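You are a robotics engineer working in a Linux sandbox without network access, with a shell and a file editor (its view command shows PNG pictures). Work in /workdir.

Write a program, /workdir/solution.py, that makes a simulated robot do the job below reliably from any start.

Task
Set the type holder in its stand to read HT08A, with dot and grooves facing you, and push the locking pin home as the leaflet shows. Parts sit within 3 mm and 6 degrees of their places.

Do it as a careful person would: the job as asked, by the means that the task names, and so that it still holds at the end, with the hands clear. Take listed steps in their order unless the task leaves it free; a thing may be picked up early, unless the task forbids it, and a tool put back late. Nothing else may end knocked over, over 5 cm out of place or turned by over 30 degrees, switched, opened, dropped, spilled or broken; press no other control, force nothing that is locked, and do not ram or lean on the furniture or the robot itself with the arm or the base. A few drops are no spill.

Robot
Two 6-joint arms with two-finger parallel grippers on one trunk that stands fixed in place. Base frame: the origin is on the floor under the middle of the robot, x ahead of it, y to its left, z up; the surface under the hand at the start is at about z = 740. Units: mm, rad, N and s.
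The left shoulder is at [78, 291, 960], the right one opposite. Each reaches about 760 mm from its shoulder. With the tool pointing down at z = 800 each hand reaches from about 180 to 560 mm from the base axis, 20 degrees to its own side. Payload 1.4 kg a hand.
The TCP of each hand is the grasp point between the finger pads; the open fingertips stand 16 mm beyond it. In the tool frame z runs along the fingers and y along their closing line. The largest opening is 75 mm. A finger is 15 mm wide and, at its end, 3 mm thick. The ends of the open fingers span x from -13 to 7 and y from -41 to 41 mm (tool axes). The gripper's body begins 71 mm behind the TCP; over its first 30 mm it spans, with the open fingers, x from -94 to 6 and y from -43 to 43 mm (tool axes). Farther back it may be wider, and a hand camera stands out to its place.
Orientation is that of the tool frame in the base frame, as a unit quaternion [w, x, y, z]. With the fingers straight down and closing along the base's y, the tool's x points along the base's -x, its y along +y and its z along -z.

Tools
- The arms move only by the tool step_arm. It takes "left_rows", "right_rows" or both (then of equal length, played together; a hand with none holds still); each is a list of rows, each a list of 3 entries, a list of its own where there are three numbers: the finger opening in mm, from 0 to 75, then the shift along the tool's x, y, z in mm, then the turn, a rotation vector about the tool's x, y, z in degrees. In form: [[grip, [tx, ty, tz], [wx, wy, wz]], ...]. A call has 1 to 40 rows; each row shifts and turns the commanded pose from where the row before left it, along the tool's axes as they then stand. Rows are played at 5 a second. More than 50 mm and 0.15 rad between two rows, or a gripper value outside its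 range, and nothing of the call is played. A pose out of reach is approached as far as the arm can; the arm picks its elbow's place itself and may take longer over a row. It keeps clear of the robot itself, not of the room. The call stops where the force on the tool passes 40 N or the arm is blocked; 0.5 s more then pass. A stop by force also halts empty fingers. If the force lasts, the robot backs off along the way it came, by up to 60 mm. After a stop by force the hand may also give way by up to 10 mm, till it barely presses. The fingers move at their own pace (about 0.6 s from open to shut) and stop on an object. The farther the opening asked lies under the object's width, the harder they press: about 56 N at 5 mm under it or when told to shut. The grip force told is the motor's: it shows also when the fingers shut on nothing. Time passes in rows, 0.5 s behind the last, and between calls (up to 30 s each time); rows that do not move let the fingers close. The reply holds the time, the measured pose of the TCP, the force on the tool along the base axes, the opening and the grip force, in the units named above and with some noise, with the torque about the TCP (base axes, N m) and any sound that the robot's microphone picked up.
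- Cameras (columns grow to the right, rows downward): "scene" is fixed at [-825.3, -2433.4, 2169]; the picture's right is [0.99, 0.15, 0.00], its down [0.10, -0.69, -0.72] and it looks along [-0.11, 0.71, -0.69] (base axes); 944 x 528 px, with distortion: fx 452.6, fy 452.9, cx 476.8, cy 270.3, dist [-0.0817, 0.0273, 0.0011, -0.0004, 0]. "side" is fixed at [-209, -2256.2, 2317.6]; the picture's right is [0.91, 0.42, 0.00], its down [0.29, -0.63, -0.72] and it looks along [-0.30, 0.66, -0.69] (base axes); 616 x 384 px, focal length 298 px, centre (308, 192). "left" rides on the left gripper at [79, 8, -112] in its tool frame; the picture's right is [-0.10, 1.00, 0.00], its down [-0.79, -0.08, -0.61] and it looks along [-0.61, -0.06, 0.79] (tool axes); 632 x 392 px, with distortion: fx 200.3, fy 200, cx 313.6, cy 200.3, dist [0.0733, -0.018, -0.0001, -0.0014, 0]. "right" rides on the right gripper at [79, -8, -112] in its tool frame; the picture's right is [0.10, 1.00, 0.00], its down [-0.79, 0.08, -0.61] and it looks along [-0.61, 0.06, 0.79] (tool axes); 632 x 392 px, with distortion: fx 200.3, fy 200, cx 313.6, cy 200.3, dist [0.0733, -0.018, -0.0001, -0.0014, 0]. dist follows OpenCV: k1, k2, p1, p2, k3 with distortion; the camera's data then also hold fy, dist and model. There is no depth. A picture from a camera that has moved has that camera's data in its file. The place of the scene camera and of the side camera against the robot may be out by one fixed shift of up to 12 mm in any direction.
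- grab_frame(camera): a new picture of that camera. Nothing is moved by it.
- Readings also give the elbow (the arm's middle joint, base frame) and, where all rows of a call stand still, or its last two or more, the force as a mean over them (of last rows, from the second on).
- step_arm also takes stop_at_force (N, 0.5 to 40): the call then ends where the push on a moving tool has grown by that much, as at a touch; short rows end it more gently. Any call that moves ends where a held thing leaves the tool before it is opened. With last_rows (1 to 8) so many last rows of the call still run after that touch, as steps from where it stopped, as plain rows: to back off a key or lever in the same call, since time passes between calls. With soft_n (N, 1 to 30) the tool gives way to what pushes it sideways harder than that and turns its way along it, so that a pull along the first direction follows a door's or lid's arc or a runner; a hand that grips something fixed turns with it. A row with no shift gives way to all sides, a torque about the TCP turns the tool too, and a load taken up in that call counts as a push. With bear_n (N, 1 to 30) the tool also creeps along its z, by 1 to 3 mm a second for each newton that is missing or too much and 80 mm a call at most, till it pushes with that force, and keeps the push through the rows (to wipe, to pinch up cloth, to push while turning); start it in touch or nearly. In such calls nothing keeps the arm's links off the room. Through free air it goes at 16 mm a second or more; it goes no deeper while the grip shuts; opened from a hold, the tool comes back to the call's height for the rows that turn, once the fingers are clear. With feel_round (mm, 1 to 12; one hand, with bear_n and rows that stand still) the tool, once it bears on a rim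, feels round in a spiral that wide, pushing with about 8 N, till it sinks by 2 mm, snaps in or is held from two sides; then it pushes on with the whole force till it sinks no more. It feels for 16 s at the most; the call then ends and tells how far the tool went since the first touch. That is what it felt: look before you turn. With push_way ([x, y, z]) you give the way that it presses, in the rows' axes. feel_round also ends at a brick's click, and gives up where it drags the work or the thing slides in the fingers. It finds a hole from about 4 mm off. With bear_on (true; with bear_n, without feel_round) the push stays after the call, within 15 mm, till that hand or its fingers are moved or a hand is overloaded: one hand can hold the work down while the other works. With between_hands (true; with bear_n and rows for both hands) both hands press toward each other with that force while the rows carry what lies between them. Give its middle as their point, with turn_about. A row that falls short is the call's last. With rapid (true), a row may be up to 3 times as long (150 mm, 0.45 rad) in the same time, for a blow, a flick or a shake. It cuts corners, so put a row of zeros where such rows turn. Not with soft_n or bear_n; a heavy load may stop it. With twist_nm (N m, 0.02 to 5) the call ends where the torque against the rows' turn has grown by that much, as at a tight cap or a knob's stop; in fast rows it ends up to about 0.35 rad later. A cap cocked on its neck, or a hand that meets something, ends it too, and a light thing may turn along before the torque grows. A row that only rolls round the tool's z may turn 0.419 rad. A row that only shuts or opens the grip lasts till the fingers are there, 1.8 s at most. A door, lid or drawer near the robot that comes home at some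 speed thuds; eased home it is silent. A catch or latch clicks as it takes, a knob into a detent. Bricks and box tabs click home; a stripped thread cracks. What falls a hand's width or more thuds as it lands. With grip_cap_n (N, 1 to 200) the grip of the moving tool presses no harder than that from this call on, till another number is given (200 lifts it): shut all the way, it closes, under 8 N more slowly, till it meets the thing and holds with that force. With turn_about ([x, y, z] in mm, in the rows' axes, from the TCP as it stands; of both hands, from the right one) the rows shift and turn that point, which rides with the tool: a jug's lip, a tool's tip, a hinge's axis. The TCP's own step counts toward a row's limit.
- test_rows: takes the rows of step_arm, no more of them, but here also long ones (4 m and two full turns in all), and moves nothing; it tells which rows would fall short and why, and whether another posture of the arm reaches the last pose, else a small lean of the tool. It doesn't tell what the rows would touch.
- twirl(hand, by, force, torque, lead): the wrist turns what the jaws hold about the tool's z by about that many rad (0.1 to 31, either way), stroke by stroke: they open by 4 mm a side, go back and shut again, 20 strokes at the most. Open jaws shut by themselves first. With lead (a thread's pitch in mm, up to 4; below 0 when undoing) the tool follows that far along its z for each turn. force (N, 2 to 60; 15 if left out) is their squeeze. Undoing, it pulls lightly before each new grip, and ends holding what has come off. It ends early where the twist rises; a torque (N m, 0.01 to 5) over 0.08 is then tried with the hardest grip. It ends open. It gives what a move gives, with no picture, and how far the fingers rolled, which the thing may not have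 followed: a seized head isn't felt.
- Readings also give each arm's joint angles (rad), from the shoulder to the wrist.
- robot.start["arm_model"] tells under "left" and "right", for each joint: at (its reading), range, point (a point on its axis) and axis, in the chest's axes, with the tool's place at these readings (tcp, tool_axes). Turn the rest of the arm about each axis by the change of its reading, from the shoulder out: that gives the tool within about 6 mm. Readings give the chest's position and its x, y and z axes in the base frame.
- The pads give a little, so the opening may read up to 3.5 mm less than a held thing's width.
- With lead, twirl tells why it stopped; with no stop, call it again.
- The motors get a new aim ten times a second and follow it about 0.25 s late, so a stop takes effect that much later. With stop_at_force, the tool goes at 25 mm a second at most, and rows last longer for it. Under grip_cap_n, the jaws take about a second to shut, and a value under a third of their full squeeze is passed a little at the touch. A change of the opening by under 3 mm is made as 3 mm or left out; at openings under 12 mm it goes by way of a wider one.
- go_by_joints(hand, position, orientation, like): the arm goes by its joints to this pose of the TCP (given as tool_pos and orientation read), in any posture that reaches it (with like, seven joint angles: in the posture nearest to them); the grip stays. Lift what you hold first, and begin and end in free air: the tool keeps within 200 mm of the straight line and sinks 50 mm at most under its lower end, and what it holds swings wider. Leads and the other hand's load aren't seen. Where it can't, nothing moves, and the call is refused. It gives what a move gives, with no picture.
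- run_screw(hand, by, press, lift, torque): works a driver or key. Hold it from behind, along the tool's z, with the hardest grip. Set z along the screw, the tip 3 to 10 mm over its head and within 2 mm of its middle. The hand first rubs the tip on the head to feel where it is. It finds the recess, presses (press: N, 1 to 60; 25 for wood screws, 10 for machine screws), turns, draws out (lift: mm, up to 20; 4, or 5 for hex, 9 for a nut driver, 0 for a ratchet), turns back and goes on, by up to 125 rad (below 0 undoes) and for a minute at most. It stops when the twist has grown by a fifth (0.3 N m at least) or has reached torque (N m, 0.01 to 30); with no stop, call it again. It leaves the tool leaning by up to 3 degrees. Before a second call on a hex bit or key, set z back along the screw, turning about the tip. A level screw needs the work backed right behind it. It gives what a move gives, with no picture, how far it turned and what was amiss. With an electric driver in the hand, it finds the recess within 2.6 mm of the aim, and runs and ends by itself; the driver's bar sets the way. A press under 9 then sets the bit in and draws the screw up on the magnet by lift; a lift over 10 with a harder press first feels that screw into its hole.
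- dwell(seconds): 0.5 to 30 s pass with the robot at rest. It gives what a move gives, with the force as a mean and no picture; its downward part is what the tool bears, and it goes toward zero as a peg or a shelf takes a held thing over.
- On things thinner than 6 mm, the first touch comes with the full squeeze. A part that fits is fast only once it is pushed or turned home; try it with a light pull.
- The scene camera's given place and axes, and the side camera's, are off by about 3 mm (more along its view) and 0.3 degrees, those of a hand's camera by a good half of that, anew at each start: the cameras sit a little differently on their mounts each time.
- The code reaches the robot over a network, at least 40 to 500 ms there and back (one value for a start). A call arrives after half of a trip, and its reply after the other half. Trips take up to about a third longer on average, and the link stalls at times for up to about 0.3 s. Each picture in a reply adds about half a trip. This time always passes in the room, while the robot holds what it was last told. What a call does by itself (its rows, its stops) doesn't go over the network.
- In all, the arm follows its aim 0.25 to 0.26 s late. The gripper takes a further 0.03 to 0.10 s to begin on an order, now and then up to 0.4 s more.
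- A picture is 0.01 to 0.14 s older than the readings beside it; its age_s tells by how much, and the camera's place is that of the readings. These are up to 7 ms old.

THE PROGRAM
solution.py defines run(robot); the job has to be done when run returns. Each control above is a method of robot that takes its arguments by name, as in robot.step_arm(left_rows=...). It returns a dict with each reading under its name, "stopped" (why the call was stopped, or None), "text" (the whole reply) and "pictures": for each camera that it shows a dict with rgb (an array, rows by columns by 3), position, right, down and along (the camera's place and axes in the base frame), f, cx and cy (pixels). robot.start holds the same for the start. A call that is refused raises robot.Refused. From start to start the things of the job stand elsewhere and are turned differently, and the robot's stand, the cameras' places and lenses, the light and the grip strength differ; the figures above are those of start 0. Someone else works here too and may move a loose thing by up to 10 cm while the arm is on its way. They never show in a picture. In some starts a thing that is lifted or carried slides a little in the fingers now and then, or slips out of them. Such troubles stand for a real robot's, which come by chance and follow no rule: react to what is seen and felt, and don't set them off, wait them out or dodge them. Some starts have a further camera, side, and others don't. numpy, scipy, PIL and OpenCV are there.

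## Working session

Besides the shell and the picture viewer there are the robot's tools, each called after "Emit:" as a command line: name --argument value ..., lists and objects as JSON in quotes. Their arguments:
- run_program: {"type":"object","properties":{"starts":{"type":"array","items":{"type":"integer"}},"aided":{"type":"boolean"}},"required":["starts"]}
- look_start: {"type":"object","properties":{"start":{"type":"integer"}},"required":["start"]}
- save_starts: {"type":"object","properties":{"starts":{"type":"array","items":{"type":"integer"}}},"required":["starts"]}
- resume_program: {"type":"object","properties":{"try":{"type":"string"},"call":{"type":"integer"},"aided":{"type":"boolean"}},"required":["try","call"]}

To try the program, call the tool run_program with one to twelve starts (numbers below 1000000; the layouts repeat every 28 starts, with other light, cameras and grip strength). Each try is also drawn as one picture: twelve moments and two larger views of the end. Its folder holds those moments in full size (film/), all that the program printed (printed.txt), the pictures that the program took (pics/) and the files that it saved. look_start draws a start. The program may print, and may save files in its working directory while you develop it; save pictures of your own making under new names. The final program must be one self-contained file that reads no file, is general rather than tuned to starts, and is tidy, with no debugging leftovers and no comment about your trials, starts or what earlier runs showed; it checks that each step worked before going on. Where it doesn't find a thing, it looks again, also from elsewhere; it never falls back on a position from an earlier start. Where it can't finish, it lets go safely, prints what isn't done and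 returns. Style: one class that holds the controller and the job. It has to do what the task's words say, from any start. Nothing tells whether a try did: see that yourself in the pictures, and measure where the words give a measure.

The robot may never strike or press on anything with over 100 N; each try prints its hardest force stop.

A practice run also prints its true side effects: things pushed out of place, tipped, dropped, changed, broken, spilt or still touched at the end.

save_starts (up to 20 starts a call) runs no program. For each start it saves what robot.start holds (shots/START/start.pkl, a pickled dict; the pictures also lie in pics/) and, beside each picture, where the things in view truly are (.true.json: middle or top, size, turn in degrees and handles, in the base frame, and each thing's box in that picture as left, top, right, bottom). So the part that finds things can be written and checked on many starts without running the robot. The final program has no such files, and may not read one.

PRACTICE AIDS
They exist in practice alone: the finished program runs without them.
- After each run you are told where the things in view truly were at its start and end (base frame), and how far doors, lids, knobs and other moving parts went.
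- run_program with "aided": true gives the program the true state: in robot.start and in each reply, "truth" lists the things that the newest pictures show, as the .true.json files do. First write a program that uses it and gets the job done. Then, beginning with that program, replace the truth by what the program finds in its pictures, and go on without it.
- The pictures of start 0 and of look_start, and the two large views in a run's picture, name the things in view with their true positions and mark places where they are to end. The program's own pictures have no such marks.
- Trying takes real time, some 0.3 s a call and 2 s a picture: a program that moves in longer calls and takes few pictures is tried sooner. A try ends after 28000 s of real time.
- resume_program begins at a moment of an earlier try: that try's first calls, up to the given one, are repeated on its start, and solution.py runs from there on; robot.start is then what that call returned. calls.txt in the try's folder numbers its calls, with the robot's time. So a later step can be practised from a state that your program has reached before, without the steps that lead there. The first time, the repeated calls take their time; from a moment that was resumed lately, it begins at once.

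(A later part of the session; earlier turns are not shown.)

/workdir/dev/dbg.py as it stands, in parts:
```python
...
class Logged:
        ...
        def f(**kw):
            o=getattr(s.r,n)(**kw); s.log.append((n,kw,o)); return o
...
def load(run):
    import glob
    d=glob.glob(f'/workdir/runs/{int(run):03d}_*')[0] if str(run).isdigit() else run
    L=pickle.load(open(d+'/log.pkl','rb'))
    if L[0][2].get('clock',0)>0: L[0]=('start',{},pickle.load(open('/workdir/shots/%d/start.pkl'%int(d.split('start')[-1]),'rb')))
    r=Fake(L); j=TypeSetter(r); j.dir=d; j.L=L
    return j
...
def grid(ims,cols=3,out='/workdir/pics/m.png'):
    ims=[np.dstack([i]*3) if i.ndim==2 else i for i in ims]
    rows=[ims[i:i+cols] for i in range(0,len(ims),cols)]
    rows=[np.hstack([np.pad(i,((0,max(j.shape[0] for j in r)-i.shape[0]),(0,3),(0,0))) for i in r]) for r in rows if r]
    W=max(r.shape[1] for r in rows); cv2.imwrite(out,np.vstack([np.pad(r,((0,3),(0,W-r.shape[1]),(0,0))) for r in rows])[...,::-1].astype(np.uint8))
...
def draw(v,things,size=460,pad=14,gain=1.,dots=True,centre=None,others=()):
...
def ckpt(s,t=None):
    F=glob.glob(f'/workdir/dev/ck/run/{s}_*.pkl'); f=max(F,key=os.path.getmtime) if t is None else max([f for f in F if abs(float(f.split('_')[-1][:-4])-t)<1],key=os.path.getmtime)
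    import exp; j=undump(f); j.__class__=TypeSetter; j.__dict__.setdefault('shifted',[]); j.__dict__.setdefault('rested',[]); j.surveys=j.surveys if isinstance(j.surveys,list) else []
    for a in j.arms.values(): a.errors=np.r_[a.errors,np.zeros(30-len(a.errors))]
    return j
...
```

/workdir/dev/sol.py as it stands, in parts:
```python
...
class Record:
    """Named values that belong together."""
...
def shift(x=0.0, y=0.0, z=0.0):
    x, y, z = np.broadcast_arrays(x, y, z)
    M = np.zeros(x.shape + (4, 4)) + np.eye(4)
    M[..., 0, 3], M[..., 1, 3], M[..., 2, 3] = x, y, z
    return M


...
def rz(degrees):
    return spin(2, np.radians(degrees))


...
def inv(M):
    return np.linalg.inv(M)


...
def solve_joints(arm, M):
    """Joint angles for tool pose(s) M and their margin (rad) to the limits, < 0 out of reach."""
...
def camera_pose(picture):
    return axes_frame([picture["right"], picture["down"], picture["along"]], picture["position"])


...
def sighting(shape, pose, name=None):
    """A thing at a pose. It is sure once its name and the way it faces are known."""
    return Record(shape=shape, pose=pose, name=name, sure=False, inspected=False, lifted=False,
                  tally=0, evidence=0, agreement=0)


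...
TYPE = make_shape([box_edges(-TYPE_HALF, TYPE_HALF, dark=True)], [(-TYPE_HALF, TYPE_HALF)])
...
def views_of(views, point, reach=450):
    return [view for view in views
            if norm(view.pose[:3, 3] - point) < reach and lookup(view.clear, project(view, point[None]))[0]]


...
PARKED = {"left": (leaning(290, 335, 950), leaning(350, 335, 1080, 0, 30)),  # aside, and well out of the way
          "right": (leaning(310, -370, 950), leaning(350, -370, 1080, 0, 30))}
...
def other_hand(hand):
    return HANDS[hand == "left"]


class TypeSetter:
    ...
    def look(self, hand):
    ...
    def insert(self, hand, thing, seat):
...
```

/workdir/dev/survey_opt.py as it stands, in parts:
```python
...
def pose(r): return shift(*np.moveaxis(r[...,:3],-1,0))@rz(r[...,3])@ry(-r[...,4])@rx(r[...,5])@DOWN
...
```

Emit:
run_program --starts '[46,47,48,29]'

```text
start 46: the program ran to its end; ended at 941 s after 502 calls; force stops 0; side effects: none; picture: runs/091_start46/film.png
truly, at the start (base frame, mm): type holder middle [569.0, 415.0, 773.0], turned -80.0 degrees; figure eight type middle [495.0, 104.0, 769.0], turned 41.0 degrees; letter a type middle [381.0, -96.0, 761.0], turned 94.0 degrees; letter h type middle [330.0, 76.0, 761.0], turned -150.0 degrees; figure zero type middle [489.0, 386.0, 761.0], turned -121.0 degrees; letter t type middle [487.0, 2.0, 761.0], turned -77.0 degrees; locking pin middle [442.0, 74.0, 745.0], turned -179.0 degrees; letter v type middle [317.0, 269.0, 767.0], turned -90.0 degrees; letter m type middle [363.0, 223.0, 767.0], turned -90.0 degrees; pin rest middle [350.0, 5.0, 752.0], turned -90.0 degrees; letter x type middle [317.0, 177.0, 767.0], turned -90.0 degrees; type block middle [340.0, 200.0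, 748.0], turned -90.0 degrees; medium collet middle [315.0, -165.0, 760.0], turned -90.0 degrees; holder block middle [500.0, 300.0, 759.0], turned -90.0 degrees; chuck body middle [405.0, -168.0, 779.0], turned -90.0 degrees; small collet middle [315.0, -230.0, 760.0], turned -90.0 degrees
truly, at the end (base frame, mm): type holder middle [470.0, 151.0, 784.0], turned -91.0 degrees; figure eight type middle [470.0, 134.0, 818.0], turned -91.0 degrees; letter a type middle [469.0, 117.0, 818.0], turned -91.0 degrees; letter h type middle [470.0, 185.0, 818.0], turned -91.0 degrees; figure zero type middle [470.0, 151.0, 818.0], turned -91.0 degrees; letter t type middle [470.0, 168.0, 818.0], turned -91.0 degrees; locking pin middle [463.0, 139.0, 805.0], turned -91.0 degrees; letter v type middle [317.0, 269.0, 767.0], turned -90.0 degrees; knurled nut middle [320.0, -375.0, 752.0], turned -90.0 degrees; large collet middle [315.0, -295.0, 760.0], turned -90.0 degrees; letter m type middle [363.0, 223.0, 767.0], turned -90.0 degrees; small collet middle [315.0, -230.0, 760.0], turned -90.0 degrees; type block middle [340.0, 200.0, 748.0], turned -90.0 degrees; chuck body middle [405.0, -168.0, 779.0], turned -90.0 degrees; medium collet middle [315.0, -165.0, 760.0], turned -90.0 degrees; holder block middle [500.0, 300.0, 759.0], turned -90.0 degrees

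start 47: the program ran to its end; ended at 832 s after 379 calls; force stops 0; side effects: none; picture: runs/091_start47/film.png
truly, at the start (base frame, mm): type holder middle [559.0, 94.0, 773.0], turned 90.0 degrees; figure eight type middle [441.0, 209.0, 761.0], turned 161.0 degrees; letter a type middle [312.0, -107.0, 761.0], turned -40.0 degrees; letter h type middle [502.0, 84.0, 769.0], turned 38.0 degrees; figure zero type middle [468.0, -12.0, 761.0], turned 141.0 degrees; letter t type middle [408.0, 160.0, 761.0], turned 10.0 degrees; locking pin middle [420.0, -84.0, 745.0], turned 81.0 degrees; letter x type middle [317.0, 127.0, 767.0], turned -90.0 degrees; medium collet middle [315.0, -215.0, 760.0], turned -90.0 degrees; chuck body middle [405.0, -218.0, 779.0], turned -90.0 degrees; letter m type middle [363.0, 173.0, 767.0], turned -90.0 degrees; letter v type middle [317.0, 219.0, 767.0], turned -90.0 degrees; type block middle [340.0, 150.0, 748.0], turned -90.0 degrees; small collet middle [315.0, -280.0, 760.0], turned -90.0 degrees; chuck body middle [475.0, -218.0, 779.0], turned -90.0 degrees; pin rest middle [380.0, -15.0, 752.0], turned -88.0 degrees
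truly, at the end (base frame, mm): type holder middle [470.0, 100.0, 784.0], turned -90.0 degrees; figure eight type middle [441.0, 209.0, 761.0], turned 161.0 degrees; letter a type middle [312.0, -107.0, 761.0], turned -40.0 degrees; letter h type middle [502.0, 84.0, 769.0], turned 38.0 degrees; figure zero type middle [468.0, -12.0, 761.0], turned 141.0 degrees; letter t type middle [408.0, 160.0, 761.0], turned 10.0 degrees; locking pin middle [420.0, -84.0, 745.0], turned 81.0 degrees; large collet middle [315.0, -345.0, 760.0], turned -90.0 degrees; knurled nut middle [320.0, -425.0, 752.0], turned -90.0 degrees; small collet middle [315.0, -280.0, 760.0], turned -90.0 degrees; letter v type middle [317.0, 219.0, 767.0], turned -90.0 degrees; medium collet middle [315.0, -215.0, 760.0], turned -90.0 degrees; chuck body middle [405.0, -218.0, 779.0], turned -90.0 degrees; letter m type middle [363.0, 173.0, 767.0], turned -90.0 degrees; chuck body middle [475.0, -218.0, 779.0], turned -90.0 degrees; letter x type middle [317.0, 127.0, 767.0], turned -90.0 degrees

start 48: the program ran to its end; ended at 1017 s after 470 calls; force stops 2, the hardest at 41 N; side effects: none; picture: runs/091_start48/film.png
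truly, at the start (base frame, mm): type holder middle [402.0, 147.0, 761.0], turned -91.0 degrees; figure eight type middle [400.0, 49.0, 761.0], turned -100.0 degrees; letter a type middle [523.0, 4.0, 761.0], turned -174.0 degrees; letter h type middle [547.0, 182.0, 761.0], turned 1.0 degrees; figure zero type middle [504.0, 67.0, 769.0], turned 16.0 degrees; letter t type middle [474.0, -74.0, 761.0], turned 179.0 degrees; locking pin middle [367.0, -59.0, 745.0], turned -87.0 degrees; letter x type middle [316.0, 127.0, 767.0], turned -90.0 degrees; letter m type middle [337.0, 174.0, 763.0], turned -91.0 degrees; letter v type middle [316.0, 219.0, 767.0], turned -90.0 degrees; type block middle [339.0, 150.0, 748.0], turned -90.0 degrees; pin rest middle [321.0, -53.0, 752.0], turned -115.0 degrees; medium collet middle [315.0, -215.0, 760.0], turned -90.0 degrees; chuck body middle [405.0, -218.0, 779.0], turned -90.0 degrees; holder block middle [500.0, 250.0, 759.0], turned -90.0 degrees; small collet middle [315.0, -280.0, 760.0], turned -90.0 degrees
truly, at the end (base frame, mm): type holder middle [470.0, 100.0, 784.0], turned -90.0 degrees; figure eight type middle [471.0, 84.0, 818.0], turned -90.0 degrees; letter a type middle [470.0, 67.0, 818.0], turned -90.0 degrees; letter h type middle [470.0, 134.0, 818.0], turned -90.0 degrees; figure zero type middle [471.0, 101.0, 818.0], turned -90.0 degrees; letter t type middle [470.0, 118.0, 818.0], turned -90.0 degrees; locking pin middle [462.0, 88.0, 805.0], turned -90.0 degrees; large collet middle [315.0, -345.0, 760.0], turned -90.0 degrees; knurled nut middle [320.0, -425.0, 752.0], turned -90.0 degrees; small collet middle [315.0, -280.0, 760.0], turned -90.0 degrees; letter v type middle [316.0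, 219.0, 767.0], turned -90.0 degrees; letter m type middle [337.0, 174.0, 763.0], turned -91.0 degrees; medium collet middle [315.0, -215.0, 760.0], turned -90.0 degrees; chuck body middle [405.0, -218.0, 779.0], turned -90.0 degrees; letter x type middle [316.0, 127.0, 767.0], turned -90.0 degrees; type block middle [339.0, 150.0, 748.0], turned -90.0 degrees

start 29: the program ran to its end; ended at 650 s after 338 calls; force stops 0; side effects: none; picture: runs/091_start29/film.png
truly, at the start (base frame, mm): type holder middle [499.0, -6.0, 781.0], turned -123.0 degrees; figure eight type middle [428.0, -54.0, 761.0], turned -32.0 degrees; letter a type middle [475.0, 285.0, 761.0], turned -26.0 degrees; letter h type middle [523.0, 308.0, 761.0], turned 107.0 degrees; figure zero type middle [302.0, -23.0, 761.0], turned 29.0 degrees; letter t type middle [363.0, -197.0, 761.0], turned -42.0 degrees; locking pin middle [446.0, -173.0, 745.0], turned 122.0 degrees; letter v type middle [317.0, 169.0, 767.0], turned -90.0 degrees; letter x type middle [317.0, 77.0, 767.0], turned -90.0 degrees; letter m type middle [363.0, 123.0, 767.0], turned -90.0 degrees; large collet middle [315.0, -395.0, 760.0], turned -90.0 degrees; knurled nut middle [320.0, -475.0, 752.0], turned -90.0 degrees; type block middle [340.0, 100.0, 748.0], turned -90.0 degrees; small collet middle [315.0, -330.0, 760.0], turned -90.0 degrees; medium collet middle [315.0, -265.0, 760.0], turned -90.0 degrees; chuck body middle [405.0, -268.0, 779.0], turned -90.0 degrees
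truly, at the end (base frame, mm): type holder middle [470.0, 51.0, 784.0], turned -89.0 degrees; figure eight type middle [470.0, 34.0, 818.0], turned -89.0 degrees; letter a type middle [470.0, 17.0, 818.0], turned -89.0 degrees; letter h type middle [469.0, 85.0, 818.0], turned -89.0 degrees; figure zero type middle [470.0, 51.0, 818.0], turned -89.0 degrees; letter t type middle [469.0, 68.0, 818.0], turned -89.0 degrees; locking pin middle [463.0, 39.0, 805.0], turned -90.0 degrees; large collet middle [315.0, -395.0, 760.0], turned -90.0 degrees; small collet middle [315.0, -330.0, 760.0], turned -90.0 degrees; medium collet middle [315.0, -265.0, 760.0], turned -90.0 degrees; chuck body middle [405.0, -268.0, 779.0], turned -90.0 degrees; knurled nut middle [320.0, -475.0, 752.0], turned -90.0 degrees; letter v type middle [317.0, 169.0, 767.0], turned -90.0 degrees; chuck body middle [475.0, -268.0, 779.0], turned -90.0 degrees; chuck block middle [475.0, -268.0, 755.0], turned -90.0 degrees; letter m type middle [363.0, 123.0, 767.0], turned -90.0 degrees
```

```bash
cd /workdir; ./L 47 | cut -c1-150 | awk '{k=$0; sub(/^\[[^]]*\]/,"",k); if(c[k]++<2) print}' | head -60; ./E 46 47 48 29
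```

```text
runs/091_start47
[62 t118] stock holder:0.71 pin:0.77 M:0.81 T:0.76 V:0.84 8:0.78 0:0.83 A:0.81 X:0.83 unread 0 stand [475.34  94.98 740.34] [  0.11   0.12 -89.89]
[62 t118] == CK holder
[62 t118] plan holder left c16.7 o43 [-15.    0.  -18.5] x[-0.9  0.   0.3] z[-0.3  0.  -0.9] rest [400. 340. 807.] [  0.   0. -90.]
[64 t148]   place [-1.8 0.1 -0.6 -0.0 0.2 -0.0] a0.76 n156 [0.2 -0.1 -0.2 -0.1 0.0 0.4]
[66 t150]   place [-0.9 0.5 -0.9 0.0 0.2 -0.0] a0.73 n156 [0.1 -0.1 -0.3 -0.1 0.0 -0.1]
[81 t181]   grip w26.9 a0.40 anch 0.00 0.00 slip [-1.1 0.0 -1.6 -0.4 -2.5 -0.0] corr [-0.5 -1.1 0.7 0.2 -0.0 -0.0]
[89 t193]   down 6 -2.0
[93 t200] == CK holder
[93 t200] plan holder left c4.7 o43 [  0.    0.  -13.5] x[-1.  0.  0.] z[-0.  0. -1.] low [-0.0 -9.0 -0.0]
[95 t203]   place [-0.2 0.0 -0.1 0.1 0.1 -0.0] a0.80 n177 [0.0 3.8 -0.7 0.4 0.1 -0.6]
[97 t205]   place [-0.5 -0.2 -0.2 -0.1 0.1 -0.0] a0.80 n177 [-0.1 0.0 -0.4 0.1 -0.0 0.1]
[110 t233]   grip w26.9 a0.50 anch 0.68 0.62 slip [0.9 -0.1 -0.3 -0.8 -0.7 0.2] corr [1.1 -2.6 -3.9 -0.1 -0.6 -0.6]
[113 t236]   grip w26.9 a0.49 anch 0.65 0.55 slip [0.0 -0.1 0.0 -0.1 0.1 -0.0] corr [0.7 -2.1 -3.2 0.1 0.0 -0.3]
[124 t260]   lead True [-0.4 1.0 -4.9]-3 [-1.4 -0.7 -7.0]-7 [0.4 -2.4 -10.5]-4 [-0.5 -1.3 -13.7]-4 [-0.3 -0.5 -37.5]13
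[132 t276]   seat a0.81 [0.59, 0.56] [0.4 -0.3 -1.0 -0.1 -0.4 -0.2] 
[132 t276] == CK H
[182 t376]   find H False unread 0
[182 t376] == CK H
[232 t488]   find H False unread 0
[379 t832] end 469
46: 1 The holder reads HT08A and is locked.;1 the holder is not where it was; 0 exc
47: 1 Not in place: type H, type T, type 0, type 8, type A, pin; 0 exc
48: 1 The holder reads HT08A and is locked.;1 the left arm stopped short: the held thing left the tool; the commande;2 the right arm stopped short: the force on the tool passed its limit at;1 the type 0 is not in the grip; 0 exc
29: 1 The holder reads HT08A and is locked.; 0 exc
```

```bash
cd /workdir; sed -n 47,166p src/n_find.py; cat src/f_read.py
```

```text
        return None

    def look_round(self, point, count=6):
        """Pictures of a place and its surroundings from all sides."""
        point = np.r_[point[:2], TABLE + 45]
        views = [self.look_from([point], unit([np.cos(angle), np.sin(angle), 1.1 + 0.7 * (k % 2)]), (230, 270))
                 for k, angle in enumerate(np.linspace(0, 2 * np.pi, count, endpoint=False))]
        return [view for view in views if view]

    def survey(self, turn=0):
        """Pictures of the whole table from both hands."""
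        views = []
        for hand in HANDS[::-1]:
            self.park(other_hand(hand))
            for k, place in enumerate(SURVEY[hand]):
                pose = leaning(*place) @ rz(turn)
                q, margin = solve_joints(self.arms[hand], pose)
                if margin > 0.03 and self.travel(hand, pose):
                    self.follow(hand, [tool_pose(self.arms[hand], q + NUDGES[k % 8])], hold=1)
                    views.append(self.look(hand))
        return views

    def calibrate(self, views):
        for hand, arm in self.arms.items():
            own = [view for view in views if view.hand == hand]
            arm.hue = table_hue(own)
            for view in own:
                mark_table(view, arm.hue)
        for reach, cell, sigma, step in ((16, 3, 5, 16), (8, 1.5, 1.5, 28), (4, 1.2, 0.7, 24)):
            adjust_errors(self.arms, views, match_table(views, reach, cell, step), sigma)
        for arm in self.arms.values():
            arm.masks, arm.limits = {}, arm.limits + arm.errors[:6, None]
        self.table = table_map(views)

    # ------------------------------------------------------------ finding things

    def take_stock(self):
        """Calibrates the arms, finds the stand and the parts, and maps what else is on the table."""
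        views = self.survey()
        self.calibrate(views)
        for turn in (20, -20, None):
            solid, extent = hull(vote(views))
            self.stand = find_fixture(STAND, views, solid, extent, 25)
            if self.stand and self.stand.agreement > 0.4:
                break
            if turn is None:
                raise Trouble("the stand isn't found")
            views = views[::2] + self.survey(turn)
        self.things, self.fixed = [self.stand], [self.stand]
        self.area = extent & (COLUMNS[..., 1] > self.stand.pose[1, 3] - 330)
        for shape, name in ((TYPE_BLOCK, None), (HOLDER, "holder"), (HOLDER_BLOCK, None), (PIN, "pin"), (TYPE, "type")):
            if name:
                self.search(shape, views, self.area)
            else:
                block = find_fixture(shape, views, solid, self.area, 45, self.things)
                self.things += [block] if block and block.agreement > 0.4 else []
        self.room = map_room(views, self.things, self.stand)

    def search(self, shape, views, area):
        """Looks in pictures for parts of a shape and takes note of those that show well."""
        known = self.others()
        votes = vote(views, [thing for thing in known if thing.shape is TYPE])
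        if shape is TYPE:
            found, least = find_types(views, votes, area[..., None], known), 0.6
        elif shape is HOLDER:
            found, least = find_holder(views, hull(votes)[0], area, known), 0.44
        else:
            found, least = find_pin(views, votes, area, known), 0.36
        for thing in found:
            resting = shape is not PIN and come_to_rest(thing, views, known)
            likely = thing.agreement > (0.47 if resting and shape is TYPE and thing.pose[2, 3] < TABLE + 65 else least)
            if thing.evidence > READABLE or likely and (shape is not TYPE or abs(sunk(thing, known)) < 4):
                self.things.append(thing)
                self.enrol(thing)
        if self.room:
            clear_room(self.room, [thing for thing in found if thing in self.things and thing.sure])

    def enrol(self, thing):
        """Files a part under its name, in place of any earlier sighting."""
        self.parts = {name: part for name, part in self.parts.items() if part is not thing}
        if thing.shape is not TYPE or thing.evidence > READABLE:
            earlier = self.parts.get(thing.name, thing)
            if earlier is not thing and earlier not in self.fixed:
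                self.forget(earlier)
            self.parts.setdefault(thing.name, thing)

    def forget(self, thing):
        self.things = [other for other in self.things if other is not thing]
        self.parts = {name: part for name, part in self.parts.items() if part is not thing}

    def inspect(self, thing):
        """Looks at a part from more sides until it is sure what it is and which way it faces."""
        def sides():
            faces = [EZ, -EZ, -EY, EY, EX, -EX] if thing.shape is TYPE else [-EY, EY]
            for normal in np.array(faces) @ thing.pose[:3, :3].T:
                yield normal, 0
            for swing in (-25, 25) if thing.evidence > 5 else ():
                for normal in np.array([EZ, -EY]) @ thing.pose[:3, :3].T:
                    yield normal, swing

        views, agreements, others, thing.inspected = [], [], self.others(thing), True
        for normal, swing in sides():
            if thing.sure or normal[2] < -0.6:
                continue
            rim = np.max(thing.shape.boxes[0] @ thing.pose[:3, :3].T @ normal)
            view = self.look_from([thing.pose[:3, 3] + (rim + 1) * normal], apply(rz(swing), unit(normal + 0.6 * EZ)),
                                  (150, 180, 220))
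            if view is None:
                continue
            shown = as_shown(thing, view, others)
            views, agreements = views + [view], agreements + [shown.agreement] * int(shown.samples > 35)
            if len(agreements) > 2 and np.mean(sorted(agreements)[-2:]) < 0.42:
                self.lose(thing)
                return False
            if thing.shape is TYPE:
                read_type(thing, read_view(view, shown.pose, others), others)
                self.enrol(thing)
            else:
                turn_to_dot(thing, views, others)
        return thing.sure


# ---------------------------------------------------------------- reading the types

WORD = "HT08A"
READABLE = 18
PEN = 1.05  # half the width of a stroke


def oval(y, wide, high):
    angles = np.linspace(0, 2 * np.pi, 17)
    return list(zip(wide * np.cos(angles), y + high * np.sin(angles)))


STROKES = {"H": [[(-3.2, -4.4), (-3.2, 4.4)], [(3.2, -4.4), (3.2, 4.4)], [(-3.2, 0), (3.2, 0)]],
           "T": [[(-3.5, 4.3), (3.5, 4.3)], [(0, 4.3), (0, -4.4)]],
           "0": [oval(0, 2.8, 4.4)],
           "8": [oval(2.3, 2.2, 2.1), oval(-2.1, 2.6, 2.3)],
           "A": [[(-4.1, -4.3), (0, 4.5), (4.1, -4.3)], [(-2.7, -1.5), (2.7, -1.5)]],
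           "V": [[(-3.7, 4.5), (0, -4.4), (3.7, 4.5)]],
           "M": [[(-3.8, -4.4), (-3.8, 4.4), (0, -0.5), (3.8, 4.4), (3.8, -4.4)]],
           "X": [[(-3.9, -4.4), (3.9, 4.4)], [(-3.9, 4.4), (3.9, -4.4)]]}
LETTERS = "".join(STROKES)
TYPE_TURNS = (rx((0, 180))[:, None] @ rz((0, 90, 180, 270))).reshape(-1, 4, 4)
LETTER_FACES = (shift(z=21.5), shift(0, -7, 8) @ rx(90))
FACE = lattice(*[np.arange(-12, 12) + 0.5] * 2, [0]).reshape(24, 24, 3) * 0.8


def segments(letter):
    return [(np.r_[a, 0], np.r_[b, 0]) for stroke in STROKES[letter] for a, b in zip(stroke, stroke[1:])]


def ink_distance(letter, P):
    return cKDTree(np.vstack([spaced(a, b, 0.3) for a, b in segments(letter)])).query(P)[0] - PEN


def letter_edges(letter):
    """The outlines of a type's letters, on its top and its front."""
    edges = []
    for a, b in segments(letter):
        count = round(norm(b - a) / 1.2) or 1
        for out in np.outer((-1, 1), np.cross(EZ, unit(b - a))):
            edges += [[a + (b - a) * (k + 0.5) / count + PEN * out, unit(b - a), EZ, EZ, out] for k in range(count)]
    edges = np.array(edges)
    edges = edges[ink_distance(letter, edges[:, 0] + 0.3 * edges[:, 4]) > 0.25]
    return np.vstack([edges @ face[:3, :3].T + np.outer(np.eye(5)[0], face[:3, 3]) for face in LETTER_FACES])


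def face_patterns():
    """The spectra of the letters and of what lies beyond each side of their face."""
    patterns = [np.clip(0.5 - ink_distance(letter, FACE) / 0.8, 0, 1) for letter in LETTERS]
    patterns += [np.clip(0.5 + (side * FACE[..., k] - 7) / 0.8, 0, 1) for k in (0, 1) for side in (-1, 1)]
    return np.fft.rfft2(np.pad(patterns, ((0, 0), (8, 8), (8, 8)), mode="edge"))


PATTERNS = face_patterns()
LETTERED = {letter: make_shape([TYPE.edges, letter_edges(letter)], TYPE.boxes) for letter in LETTERS}


def detailed(thing):
    """A thing's shape with all the edges that are known of it."""
    return LETTERED[thing.name] if thing.shape is TYPE and thing.sure else thing.shape


def read_face(view, face, others):
    """Evidence for each letter on a face, against its being blank."""
    corners = apply(face, lattice((-5, 5), (-5, 5), [0.5]))
    if unit(view.pose[:3, 3] - face[:3, 3]) @ face[:3, 2] < 0.25 or not in_sight(view, corners, others).all():
        return np.zeros(len(LETTERS))
    uv = project(view, apply(face, FACE))
    J = np.stack([uv[13, 12] - uv[12, 12], uv[12, 13] - uv[12, 12]], axis=1)
    waves = np.stack(np.meshgrid(np.fft.fftfreq(40), np.fft.rfftfreq(40), indexing="ij"), axis=-1)
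    fading = np.exp(-0.5 * (2 * np.pi * 0.75 * norm(waves @ np.linalg.inv(J))) ** 2)
    patterns = np.fft.irfft2(PATTERNS * fading)[:, 12:28, 12:28].reshape(len(PATTERNS), -1)
    nudges = lattice(*[np.arange(-3, 4) * 0.4] * 2)
    seen = sample(view.grey, uv[4:20, 4:20].reshape(-1, 2) + nudges[:, None], cv2.INTER_CUBIC)
    plain = np.linalg.qr(np.c_[patterns[len(LETTERS):].T, np.ones(256)])[0]
    letters, seen = (A - A @ plain @ plain.T for A in (patterns[:len(LETTERS)], seen))
    overlap, power = seen @ letters.T, np.sum(letters ** 2, axis=1)
    contrast = np.maximum(overlap / power, 0.3)
    total = np.sum(seen ** 2, axis=1, keepdims=True) + 256 * 0.02 ** 2
    left = 1 - (2 * contrast * overlap - contrast ** 2 * power) / total
    details = min(256 * abs(np.linalg.det(J)), 200) / 15
    return np.max(-details * np.log(left) - 0.6 * norm(nudges)[:, None] ** 2, axis=0)


def read_view(view, pose, others):
    """Evidence for each way round of a type at a pose, and each letter."""
    return np.array([sum(read_face(view, pose @ turn @ face, others) for face in LETTER_FACES) for turn in TYPE_TURNS])


def read_type(thing, evidence, others):
    """Adds evidence to what is known of a type, and turns its pose so that its letters are on top and in front."""
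    tally = thing.tally + evidence + np.zeros((len(TYPE_TURNS), len(LETTERS)))
    taken = [other.name for other in others if other.sure]
    scores = tally - [8 * (letter in taken) for letter in LETTERS]
    turn, letter = np.unravel_index(scores.argmax(), scores.shape)
    thing.pose, thing.name, thing.evidence = thing.pose @ TYPE_TURNS[turn], LETTERS[letter], scores.max()
    thing.tally = tally[angle_between((TYPE_TURNS[turn] @ TYPE_TURNS)[:, None], TYPE_TURNS).argmin(axis=1)]
    thing.sure = thing.evidence > max(READABLE, np.sort(scores.ravel())[-2] + 9)


def as_shown(thing, view, others):
    """A thing as one picture shows it, which may be a little out of place."""
    return refit(sighting(thing.shape, thing.pose), [view], spread(2, 0.5), across_view(view, thing.pose[:3, 3], 4),
                 others, reaches=(2, 1.5, 1.5), wobble=0.01)


def type_poses(seed, black, views):
    """Likely poses of a type that covers the seed: standing, lying or leaning."""
    steps = np.arange(-3, 4) * 2.5
    spots, along = seed[:2] + lattice(steps, steps), shift(z=np.arange(-16, 17, 4))
    families = [(shift(*spots.T, TABLE + 21.5 + floor), range(0, 90, 15), 2) for floor in (0, PLATE)]
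    lying = shift(*spots[::2].T, TABLE + 7)[:, None, None] @ pointing(10, 0, 0)[:18, None]
    tilted = shift(*(seed + lattice(*[steps[1:-1]] * 3)[::2]).T)[:, None, None] @ pointing(15)[:, None]
    families += [(lying @ ry(90) @ along, [0], 3), (tilted @ ry(90) @ along, range(0, 90, 30), 4)]
    shell = np.array([(15 * np.cos(a), 15 * np.sin(a), z) for z in (-12, 0, 12) for a in np.arange(6) + 0.5])
    likely = []
    for poses, rolls, count in families:
        poses = poses.reshape(-1, 4, 4)
        line = apply(poses, np.outer(np.linspace(-17, 17, 5), EZ))
        fill = at_voxels(black, line, 1).mean(axis=1) - (line[..., 2].min(axis=1) < TABLE + 2)
        poses, fill = poses[np.argsort(-fill)[:1500]], np.sort(fill)[::-1][:1500]
        fill -= 0.4 * at_voxels(black, apply(poses, shell), 1).mean(axis=1)
        poses = distinct(poses, fill, 150 // len(rolls), np.outer((-20, 20), EZ), 3)
        poses = (poses[:, None] @ rz(rolls)).reshape(-1, 4, 4)
        likely.append(distinct(poses, edge_score(TYPE.edges[::4], poses, views, 1), count, TYPE.skin[::12], 14))
    rounds = [(1.2, 4, 1), (1, 3, 0), (0.6, 2, 0)]
    poses, scores = climb(TYPE.edges[::3], np.concatenate(likely), views, rounds, tries=25)
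    return distinct(poses, scores, 3, np.outer((-20, 20), EZ), 4)


def find_types(views, votes, region, others, tries=26):
    """Everything in the region that may be a type, best first."""
    black = votes[BLACK] / (votes.sum(axis=0) + 0.5) * region * ~inside_things(others, 1)
    peaks, found = ndimage.gaussian_filter(black, 1), []
    for _ in range(tries):
        if peaks.max() < 0.35:
            break
        seed = VOXELS[peaks.argmax()]
        peaks[(norm(VOXELS - seed) < 12).reshape(GRID)] = 0
        near, known = views_of(views, seed), [*others, *(thing for thing in found if thing.evidence > READABLE)]
        fits = [refit(sighting(TYPE, pose), near, others=known, reaches=(3, 2, 1.5, 1.5))
                for pose in type_poses(seed, ndimage.gaussian_filter(black, 0.6), near)]
        for thing in fits:
            read_type(thing, sum(read_view(view, thing.pose, known) for view in near), known)
        found.append(max(fits, key=merit))
        peaks[inside_things(found[-1:], 6)] = 0
        black[inside_things(found[-1:], 2)] *= found[-1].evidence < READABLE
    found.sort(key=merit, reverse=True)
    solid = [other for other in others if other.shape is TYPE or other.shape is HOLDER]
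    return [thing for i, thing in enumerate(found)
            if all(overlap(thing, other) < (0.15 if other.shape is TYPE else 0.5) for other in found[:i] + solid)]


def merit(thing):
    return thing.evidence + 100 * thing.agreement


def overlap(thing, other):
    inner = lattice((-4, 4), (-4, 4), (-18, -9, 0, 9, 18))
    return np.mean(box_distance(apply(inv(other.pose) @ thing.pose, inner), other.shape.boxes) < 0)
```

```bash
cd /workdir; ls runs/091_start47/pics/*.png | head -30 | xargs -n1 basename | tr '\n' ' '; cat > /tmp/t5.py <<'EOF'
import sys; sys.path.insert(0,'/workdir/dev')
from dbg import *
import json,re
def reviews(j,d,names,nudge=True):
    V=[]
    for n in names:
        p=json.load(open(f'{d}/pics/{n}.json')); p['rgb']=cv2.imread(f'{d}/pics/{n}.png')[...,::-1].copy(); h=n.split('_')[1]
        a=j.arms[h]; a.q=solve_joints(a,camera_pose(p)@inv(a.mount))[0]; j.reply[h+'_width']=75; a.lag=np.zeros(6)
        o=other_hand(h); j.arms[o].q=solve_joints(j.arms[o],PARKED[o][0])[0]
        j.robot=Record(grab_frame=lambda camera:{'pictures':{h:p}}); V.append(j.look(h))
    return V
def picnames(d): return [os.path.basename(f)[:-4] for f in sorted(glob.glob(d+'/pics/*.png')) if f.endswith(('left.png','right.png'))]
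if __name__=='__main__':
    d='runs/091_start47'; j=ckpt(47,118); N=picnames(d)[2:22]; V=reviews(j,d,N)
    H=sighting(TYPE,shift(502+5.3,84-5,769.5)@rz(38))
    near=views_of(V,H.pose[:3,3]); print(len(near))
    grid([draw(v,[H],size=250,pad=22,dots=False,gain=1.3) for v in near][:12],4)
EOF
python3 /tmp/t5.py
```

```text
000_left.png 000_right.png 000_scene.png 000_side.png 005_right.png 009_right.png 013_right.png 017_right.png 021_right.png 025_right.png 029_right.png 033_right.png 037_right.png 042_left.png 046_left.png 050_left.png 053_left.png 057_left.png 061_left.png 065_left.png 069_left.png 073_left.png 076_left.png 080_left.png 083_left.png 085_left.png 099_left.png 102_right.png 118_left.png 121_left.png 9
```

View /workdir/pics/m.png

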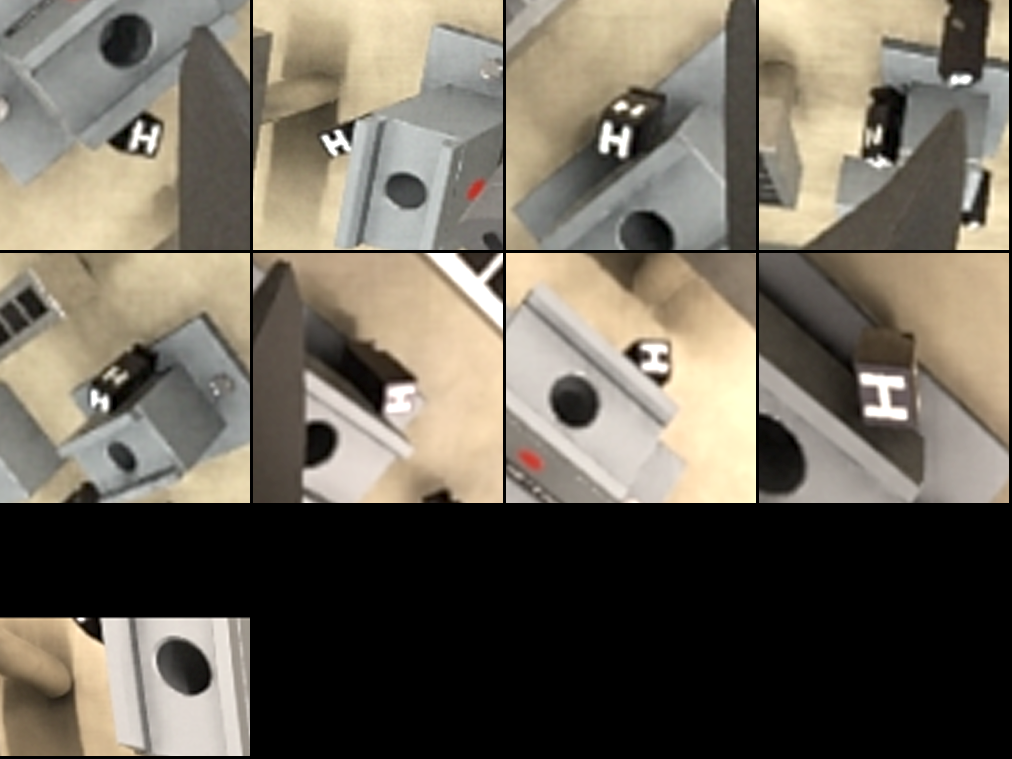

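```bash
cd /workdir; cat src/e_room.py
```

```text
# ---------------------------------------------------------------- what stands on the table

TALLEST = 835.0
LEAFLET_SLOPE = 1.8
CELL = 4.0
CORNER = np.array([140.0, -360.0, TABLE + 2])
GRID = (145, 215, 21)
VOXELS = (CORNER + CELL * lattice(*map(np.arange, GRID))).astype(np.float32)
COLUMNS = VOXELS.reshape(GRID + (3,))[:, :, 0, :2]


def voxel_pixels(view):
    """The voxels that a view sees from near enough, and the number of the pixel of each."""
    if view.voxels is None:
        pose = view.pose.astype(np.float32)
        near = np.flatnonzero(norm(VOXELS - pose[:3, 3]) < 520)
        u, v = np.round(project(Record(lens=view.lens, pose=pose), VOXELS[near])).astype(np.int32).T
        inside = (u >= 0) & (u < view.lens.size[0]) & (v >= 0) & (v < view.lens.size[1])
        near, pixels = near[inside].astype(np.int32), (v * view.lens.size[0] + u)[inside]
        shown = view.clear.ravel()[pixels] > 0
        view.voxels = near[shown], pixels[shown]
    return view.voxels


def vote(views, known=()):
    """For each kind of pixel, in how many views each voxel lies on it."""
    votes = np.zeros((8, len(VOXELS)), np.uint8)
    for view in views:
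        voxels, pixels = voxel_pixels(view)
        kinds = np.where(silhouette(view, known, 2) & (view.kinds != BARE), KNOWN, view.kinds)
        votes[kinds.ravel()[pixels], voxels] += 1
    return votes.reshape((8,) + GRID).astype(np.float32)


def at_voxels(volume, P, order=0):
    index = np.moveaxis((P - CORNER) / CELL, -1, 0)
    return ndimage.map_coordinates(volume, index, order=order, mode="nearest")


def hull(votes):
    """The share of the views that don't see through each voxel, and the table's extent."""
    seen = votes.sum(axis=0)
    through = votes[BARE] + votes[WOOD] * (VOXELS[:, 2].reshape(GRID) > TABLE + 18) + 0.3 * votes[KNOWN]
    solid = 1 - through / (seen - 0.7 * votes[KNOWN] + 1e-3)
    bare = erode((votes[BARE][..., 0] > 0.5 * seen[..., 0]) | (votes[WOOD][..., 4] > 0.5 * seen[..., 4]), 3)
    labels = ndimage.label(bare)[0]
    bare = np.pad(labels == np.bincount(labels[labels > 0], minlength=2).argmax(), 20)
    closed = ndimage.distance_transform_edt(ndimage.distance_transform_edt(~bare) < 14) > 12
    extent = ndimage.binary_fill_holes(closed)[20:-20, 20:-20]
    count = np.cumsum(extent, axis=1)
    return solid, extent | (count > 0) & (count < count[:, -1:]) & (COLUMNS[..., 0] < 400)  # the front rim is straight


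def inside_things(things, margin):
    inside = np.zeros(len(VOXELS), bool)
    for thing in things:
        near = np.flatnonzero(norm(VOXELS - thing.pose[:3, 3].astype(np.float32)) < thing.shape.radius + margin)
        inside[near] |= box_distance(apply(inv(thing.pose), VOXELS[near]), thing.shape.boxes) < margin
    return inside.reshape(GRID)


def map_room(views, things, stand):
    """What is in the way besides the known things: low clutter, the leaflets and the wall."""
    solid, extent = hull(vote(views, things))
    filled = (solid > 0.83) | inside_things(things, 0)
    layers = np.argmax(np.pad(np.cumsum(np.where(filled, 1, -1.5), axis=2), ((0, 0), (0, 0), (1, 0))), axis=2)
    x, y = COLUMNS[..., 0], COLUMNS[..., 1]
    free = extent & (layers < 3)
    wall = np.median(np.max(y * free, axis=1)[free.any(axis=1)])
    front = np.median(x[free.argmax(axis=0), 0][free.any(axis=0)])
    before_table = (np.cumsum(free, axis=0) == 0) & (x < front + 25)
    layers[before_table | (y > wall - 12) | inside_things(things, 6).any(axis=2)] = 0
    unseen_top, behind_stand = layers == GRID[2], x > stand.pose[0, 3] + 90
    leaflets = 3 + LEAFLET_SLOPE * np.cumsum(unseen_top & behind_stand, axis=0)
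    least = np.where(behind_stand & (y > stand.pose[1, 3] - 240), 0, GRID[2] + 3)
    layers = np.where(unseen_top, np.maximum(leaflets, least), layers)
    return clear_room(Record(layers=layers, wall=wall, table=erode(extent & ~before_table, 3) > 0), ())


def clear_room(room, things):
    """Takes out of the map what has turned out to be these things."""
    room.layers = ndimage.grey_opening(room.layers * ~inside_things(things, 8).any(axis=2), 2)
    distance = CELL * (ndimage.distance_transform_edt(np.arange(52) >= room.layers[..., None]) - 0.5)
    room.distance = distance.astype(np.float32)
    return room


def room_distance(room, P):
    """The table, being flat and at a known height, counts as 3 mm lower."""
    return np.minimum(at_voxels(room.distance, P, 1), np.minimum(P[..., 2] - TABLE + 3, room.wall - P[..., 1]))


# ---------------------------------------------------------------- searching for the parts

def edge_score(edges, poses, views, level):
    """How well the edges lie on those of the pictures at each pose."""
    poses, edges = poses.astype(np.float32), edges.astype(np.float32)
    total, count = np.zeros(len(poses)), np.zeros(len(poses))
    for view in views:
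        near = np.flatnonzero(lookup(view.clear, project(view, poses[:, :3, 3]))
                              * (norm(poses[:, :3, 3] - view.pose[:3, 3]) < 450))
        if len(near):
            seen = inv(view.pose).astype(np.float32) @ poses[near]
            uv = to_pixels(view.lens, apply(seen, edges[:, 0]))
            along = doubled(to_pixels(view.lens, apply(seen, edges[:, 0] + edges[:, 1])) - uv)
            shown = facing(edges, -np.einsum("nji,nj->ni", seen[:, :3, :3], seen[:, :3, 3])) * lookup(view.clear, uv)
            total[near] += np.sum(np.sum(sample(view.fields[level], uv) * along, axis=2) * shown, axis=1)
            count[near] += shown.sum(axis=1)
    return total / (count + 0.4 * len(edges))


def distinct(poses, scores, count, reach, gap):
    """The best poses that differ by gap at the points in reach."""
    order = np.argsort(-scores)[:200 * count]
    marks, kept = apply(poses[order], reach).reshape(len(order), -1), []
    open_ = np.ones(len(order), bool)
    while open_.any() and len(kept) < count:
        kept.append(open_.argmax())
        open_ &= norm(marks - marks[kept[-1]]) > gap
    return poses[order[kept]]


def climb(edges, poses, views, rounds, turning=(1, 1, 1), tries=40):
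    """Shakes each pose towards a better score, by (mm, degrees, blur level) a round."""
    random = np.random.default_rng(0)
    for move, degrees, level in rounds:
        x = random.normal(size=(len(poses), tries, 6)) * np.r_[[move] * 3, np.radians(degrees) * np.array(turning)]
        x[:, 0] = 0
        shaken = np.repeat(poses[:, None], tries, axis=1)
        shaken[..., :3, 3] += x[..., :3]
        shaken[..., :3, :3] = (Rotation.from_rotvec(x[..., 3:].reshape(-1, 3)).as_matrix()
                               .reshape(x.shape[:2] + (3, 3)) @ shaken[..., :3, :3])
        scores = edge_score(edges, shaken.reshape(-1, 4, 4), views, level).reshape(-1, tries)
        poses = shaken[np.arange(len(poses)), scores.argmax(axis=1)]
    return poses, scores.max(axis=1)


def pointing(step, lowest=0, highest=90):
    """Frames whose x axes cover a band of the sphere, with their y axes level."""
    return np.concatenate([rz(np.linspace(0, 360, max(1, round(360 * np.cos(np.radians(up)) / step)), endpoint=False))
                           @ ry(-up) for up in np.arange(lowest, highest + 1, step)])


def views_of(views, point, reach=450):
    return [view for view in views
            if norm(view.pose[:3, 3] - point) < reach and lookup(view.clear, project(view, point[None]))[0]]


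def sunk(thing, others):
    """How deep a thing's pose puts it into the table or into other things."""
    P = apply(thing.pose, thing.shape.skin)
    return max([TABLE - P[:, 2].min()] + [-box_distance(apply(inv(o.pose), P), o.shape.boxes).min() for o in others])


def come_to_rest(thing, views, others):
    """Lays a part that is nearly flat on the table or on another thing exactly there; gives whether it is."""
    up = max(np.vstack([thing.pose[:3, :3].T, -thing.pose[:3, :3].T]), key=lambda axis: axis[2])
    pose = twisted(thing.pose, np.r_[0, 0, 0, np.cross(up, EZ)])
    lowest, steps = apply(pose, thing.shape.skin)[:, 2].min(), np.arange(7, -7, -0.25)
    plumb = np.r_[apply(pose, thing.shape.centre)[:2], lowest] + np.outer(steps, EZ)
    solid = plumb[:, 2] < TABLE
    for other in others:
        solid |= box_distance(apply(inv(other.pose), plumb), other.shape.boxes) < 0
    if up[2] < 0.96 or solid.argmax() == 0:
        return False
    flat = sighting(detailed(thing), shift(z=steps[solid.argmax()]) @ pose)
    refit(flat, views_of(views, pose[:3, 3]), RESTING, others=others, reaches=(3, 2, 1.5, 1.5))
    if flat.agreement < thing.agreement - 0.1:
        return False
    thing.pose = flat.pose
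    return True


def best_fit(shape, poses, views, prior=LOOSE, others=()):
    fits = [refit(sighting(shape, pose), views_of(views, pose[:3, 3]), prior, others=others,
                  reaches=(3, 2, 2, 1.5, 1.5)) for pose in poses]
    for thing in fits:
        thing.agreement -= 0.04 * max(sunk(thing, others) - 3.5, 0)
    return max(fits, key=lambda thing: (thing.agreement - 0.33) * np.sqrt(thing.samples), default=None)


def find_fixture(shape, views, solid, extent, turn, others=()):
    """Finds a thing that stands on the table, turned by up to so many degrees from facing the robot."""
    low, high = max(shape.boxes, key=lambda box: box[1, 2] * np.prod(box[1] - box[0]))
    inner = (low + high) / 2 + (high - low) * lattice((-0.35, 0, 0.35), (-0.3, 0.3), (-0.2, 0.25))
    places = shift(*COLUMNS[extent].T, TABLE) @ rz(-90)
    places = places[np.sum(at_voxels(solid * ~inside_things(others, 0), apply(places, inner)) < 0.6, axis=1) < 2]
    if not len(places):
        return None
    poses = (places[:, None] @ rz(np.arange(-turn, turn + 1, 5))).reshape(-1, 4, 4)
    poses = distinct(poses, edge_score(shape.edges[::6], poses, views, 1), 8, np.zeros((1, 3)), 10)
    poses, scores = climb(shape.edges[::2], poses, views, [(1.5, 2, 1), (1, 1, 0), (0.5, 0.5, 0)], (0, 0, 1))
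    return best_fit(shape, poses[np.argsort(-scores)[:3]], views, spread(3, (0.2, 0.2, 5)), others)


def line_field(views, where):
    """For each voxel a matrix T, such that d T d tells how well the views show an edge along d."""
    field, count = np.zeros((len(VOXELS), 3, 3), np.float32), np.full(len(VOXELS), 1, np.float32)
    for view in views:
        voxels = voxel_pixels(view)[0]
        voxels = voxels[where.ravel()[voxels]]
        uv = project(view, VOXELS[voxels])
        J = np.stack([project(view, VOXELS[voxels] + d) - uv for d in np.eye(3)], axis=2)
        J /= norm(J.reshape(-1, 6))[:, None, None] / np.sqrt(2) + 1e-6
        c, s = sample(view.fields[1], uv).T
        field[voxels] += np.swapaxes(J, 1, 2) @ np.moveaxis([[c, s], [s, -c]], 2, 0) @ J
        count[voxels] += 1
    return field.reshape(-1, 9) / count[:, None]


def voxel_steps(P):
    return np.round(P / CELL).astype(int) @ [GRID[1] * GRID[2], GRID[2], 1]


def red_dot(pose, views, others):
    """Evidence that the holder's dot is where this pose has it; below 0 if it is seen not to be."""
    dot, evidence = apply(pose, lattice((-2, 2), [-13.5], (-13, -9))), 0.0
    for view in views:
        toward = view.pose[:3, 3] - dot[0]
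        weight = np.clip(-2 * unit(toward) @ pose[:3, 1] - 0.3, 0, 1) * in_sight(view, dot, others).all()
        warm = sample(view.hue[..., 0], project(view, np.vstack([dot, dot + 14 * pose[:3, 0], dot - 14 * pose[:3, 0]])))
        evidence += weight * (norm(toward) < 450) * np.clip(4 * (warm[:4].mean() - np.median(warm[4:])) - 0.8, -0.5, 1)
    return evidence


def turn_to_dot(holder, views, others):
    poses = [holder.pose, holder.pose @ rz(180)]
    evidence = [red_dot(pose, views, others) for pose in poses]
    holder.pose, holder.sure = poses[np.argmax(evidence)], abs(evidence[0] - evidence[1]) > 0.45
    return holder


def find_holder(views, solid, extent, others):
    solid = np.clip((solid - 0.5) / 0.3, 0, 1) * ~inside_things(others, 1) * extent[..., None]
    core = ndimage.uniform_filter(solid, 5)
    field = line_field(views, ndimage.maximum_filter(core, 9) > 0.5)
    core = core.ravel()
    centres = np.flatnonzero((core > 0.55) & (VOXELS[:, 2] > TABLE + 11) & (VOXELS[:, 2] < TABLE + 68))
    rolls, rails = rx(np.arange(0, 90, 15)), lattice(np.linspace(-40, 40, 7), (-13.5, 13.5), (-13.5, 13.5))
    poses, merits = [np.zeros((0, 4, 4))], []
    for axis in pointing(7):
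        d = axis[:3, 0]
        full = centres[(np.abs(VOXELS[centres, 2] - TABLE - 45) < 41 - 40 * d[2]) | (d[2] > 0.9)]
        along = voxel_steps(np.outer((-34, -17, 17, 34), d))
        full = full[core.take(full[:, None] + along, mode="clip").min(axis=1) > 0.5]
        lines = field @ np.outer(d, d).ravel().astype(np.float32)
        merit = lines.take(full[:, None, None] + voxel_steps(apply(axis @ rolls, rails)), mode="clip").mean(axis=2)
        order = np.argsort(-merit.max(axis=1))
        best = order[np.unique(np.round(VOXELS[full[order], :2] / 24) @ [100, 1], return_index=True)[1]]
        poses.append(shift(*VOXELS[full[best]].T) @ axis @ rolls[merit[best].argmax(axis=1)])
        merits += list(merit[best].max(axis=1))
    if not merits:
        return []
    poses, merits = np.concatenate(poses), np.array(merits)
    cells = np.round(poses[:, :2, 3] / 60) @ [100, 1]
    poses = np.concatenate([distinct(poses[cells == cell], merits[cells == cell], 4, np.outer((-40, 40), EX), 16)
                            for cell in np.unique(cells) if merits[cells == cell].max() > 0.45 * merits.max()])
    prism = box_edges(-HEAD_HALF, HEAD_HALF, gap=13)
    poses, scores = climb(prism, poses, views, [(2, 4, 1), (1.5, 3, 1), (1, 2, 1), (1, 2, 0), (0.6, 1, 0)])
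    poses = distinct(poses, scores, 20, np.outer((-40, 40), EX), 6)
    poses = (poses[:, None] @ rx(np.arange(0, 360, 90)) @ shift(z=13.5)).reshape(-1, 4, 4)
    poses = poses[apply(poses, HOLDER.skin)[..., 2].min(axis=1) > TABLE - 9]
    poses = poses[np.argsort(-edge_score(HOLDER.edges, poses, views, 0))[:8]]
    poses, scores = climb(HOLDER.edges[::2], poses, views, [(1.5, 1.5, 0), (0.7, 0.7, 0)])
    holder = best_fit(HOLDER, poses[np.argsort(-scores)[:5]], views, others=others)
    holder.name = "holder"
    return [turn_to_dot(holder, views, others)]


def find_pin(views, votes, extent, others):
    brass = ndimage.gaussian_filter(votes[BRASS] / (votes.sum(axis=0) + 1), 0.7) * extent[..., None]
    brass[inside_things(others, 2)] = 0
    found = []
    for _ in range(3):
        if brass.max() < 0.12:
            break
        head = VOXELS[brass.argmax()]
        brass[(norm(VOXELS - head) < 25).reshape(GRID)] = 0
        poses = shift(*head) @ pointing(3, -30, 30) @ shift(-PIN_HEAD / 2)
        rod = edge((-84, 0, 0), (-1, 0, 0), EZ, -EZ, gap=5)
        poses = poses[apply(poses, rod[:1, 0])[:, 0, 2] > TABLE - 4]
        poses = distinct(poses, edge_score(rod, poses, views, 1), 3, rod[:1, 0], 12)
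        poses, _ = climb(rod, poses, views, [(1.5, 1.5, 1), (1, 1, 1)])
        for bore in (other.pose @ shift(*PIN_HOLE) for other in others if other.shape is HOLDER):
            out, *aside = apply(inv(bore), head)
            if 0 < out < PIN_SHAFT and norm(aside) < 10:
                poses = np.concatenate([poses, bore @ shift(np.maximum(out - PIN_HEAD / 2 + np.array([-4, 0, 4]), 0))])
        found.append(best_fit(PIN, poses, views, others=others))
        found[-1].name, found[-1].sure = "pin", True
    return sorted(found, key=lambda thing: thing.agreement)[-1:]
```

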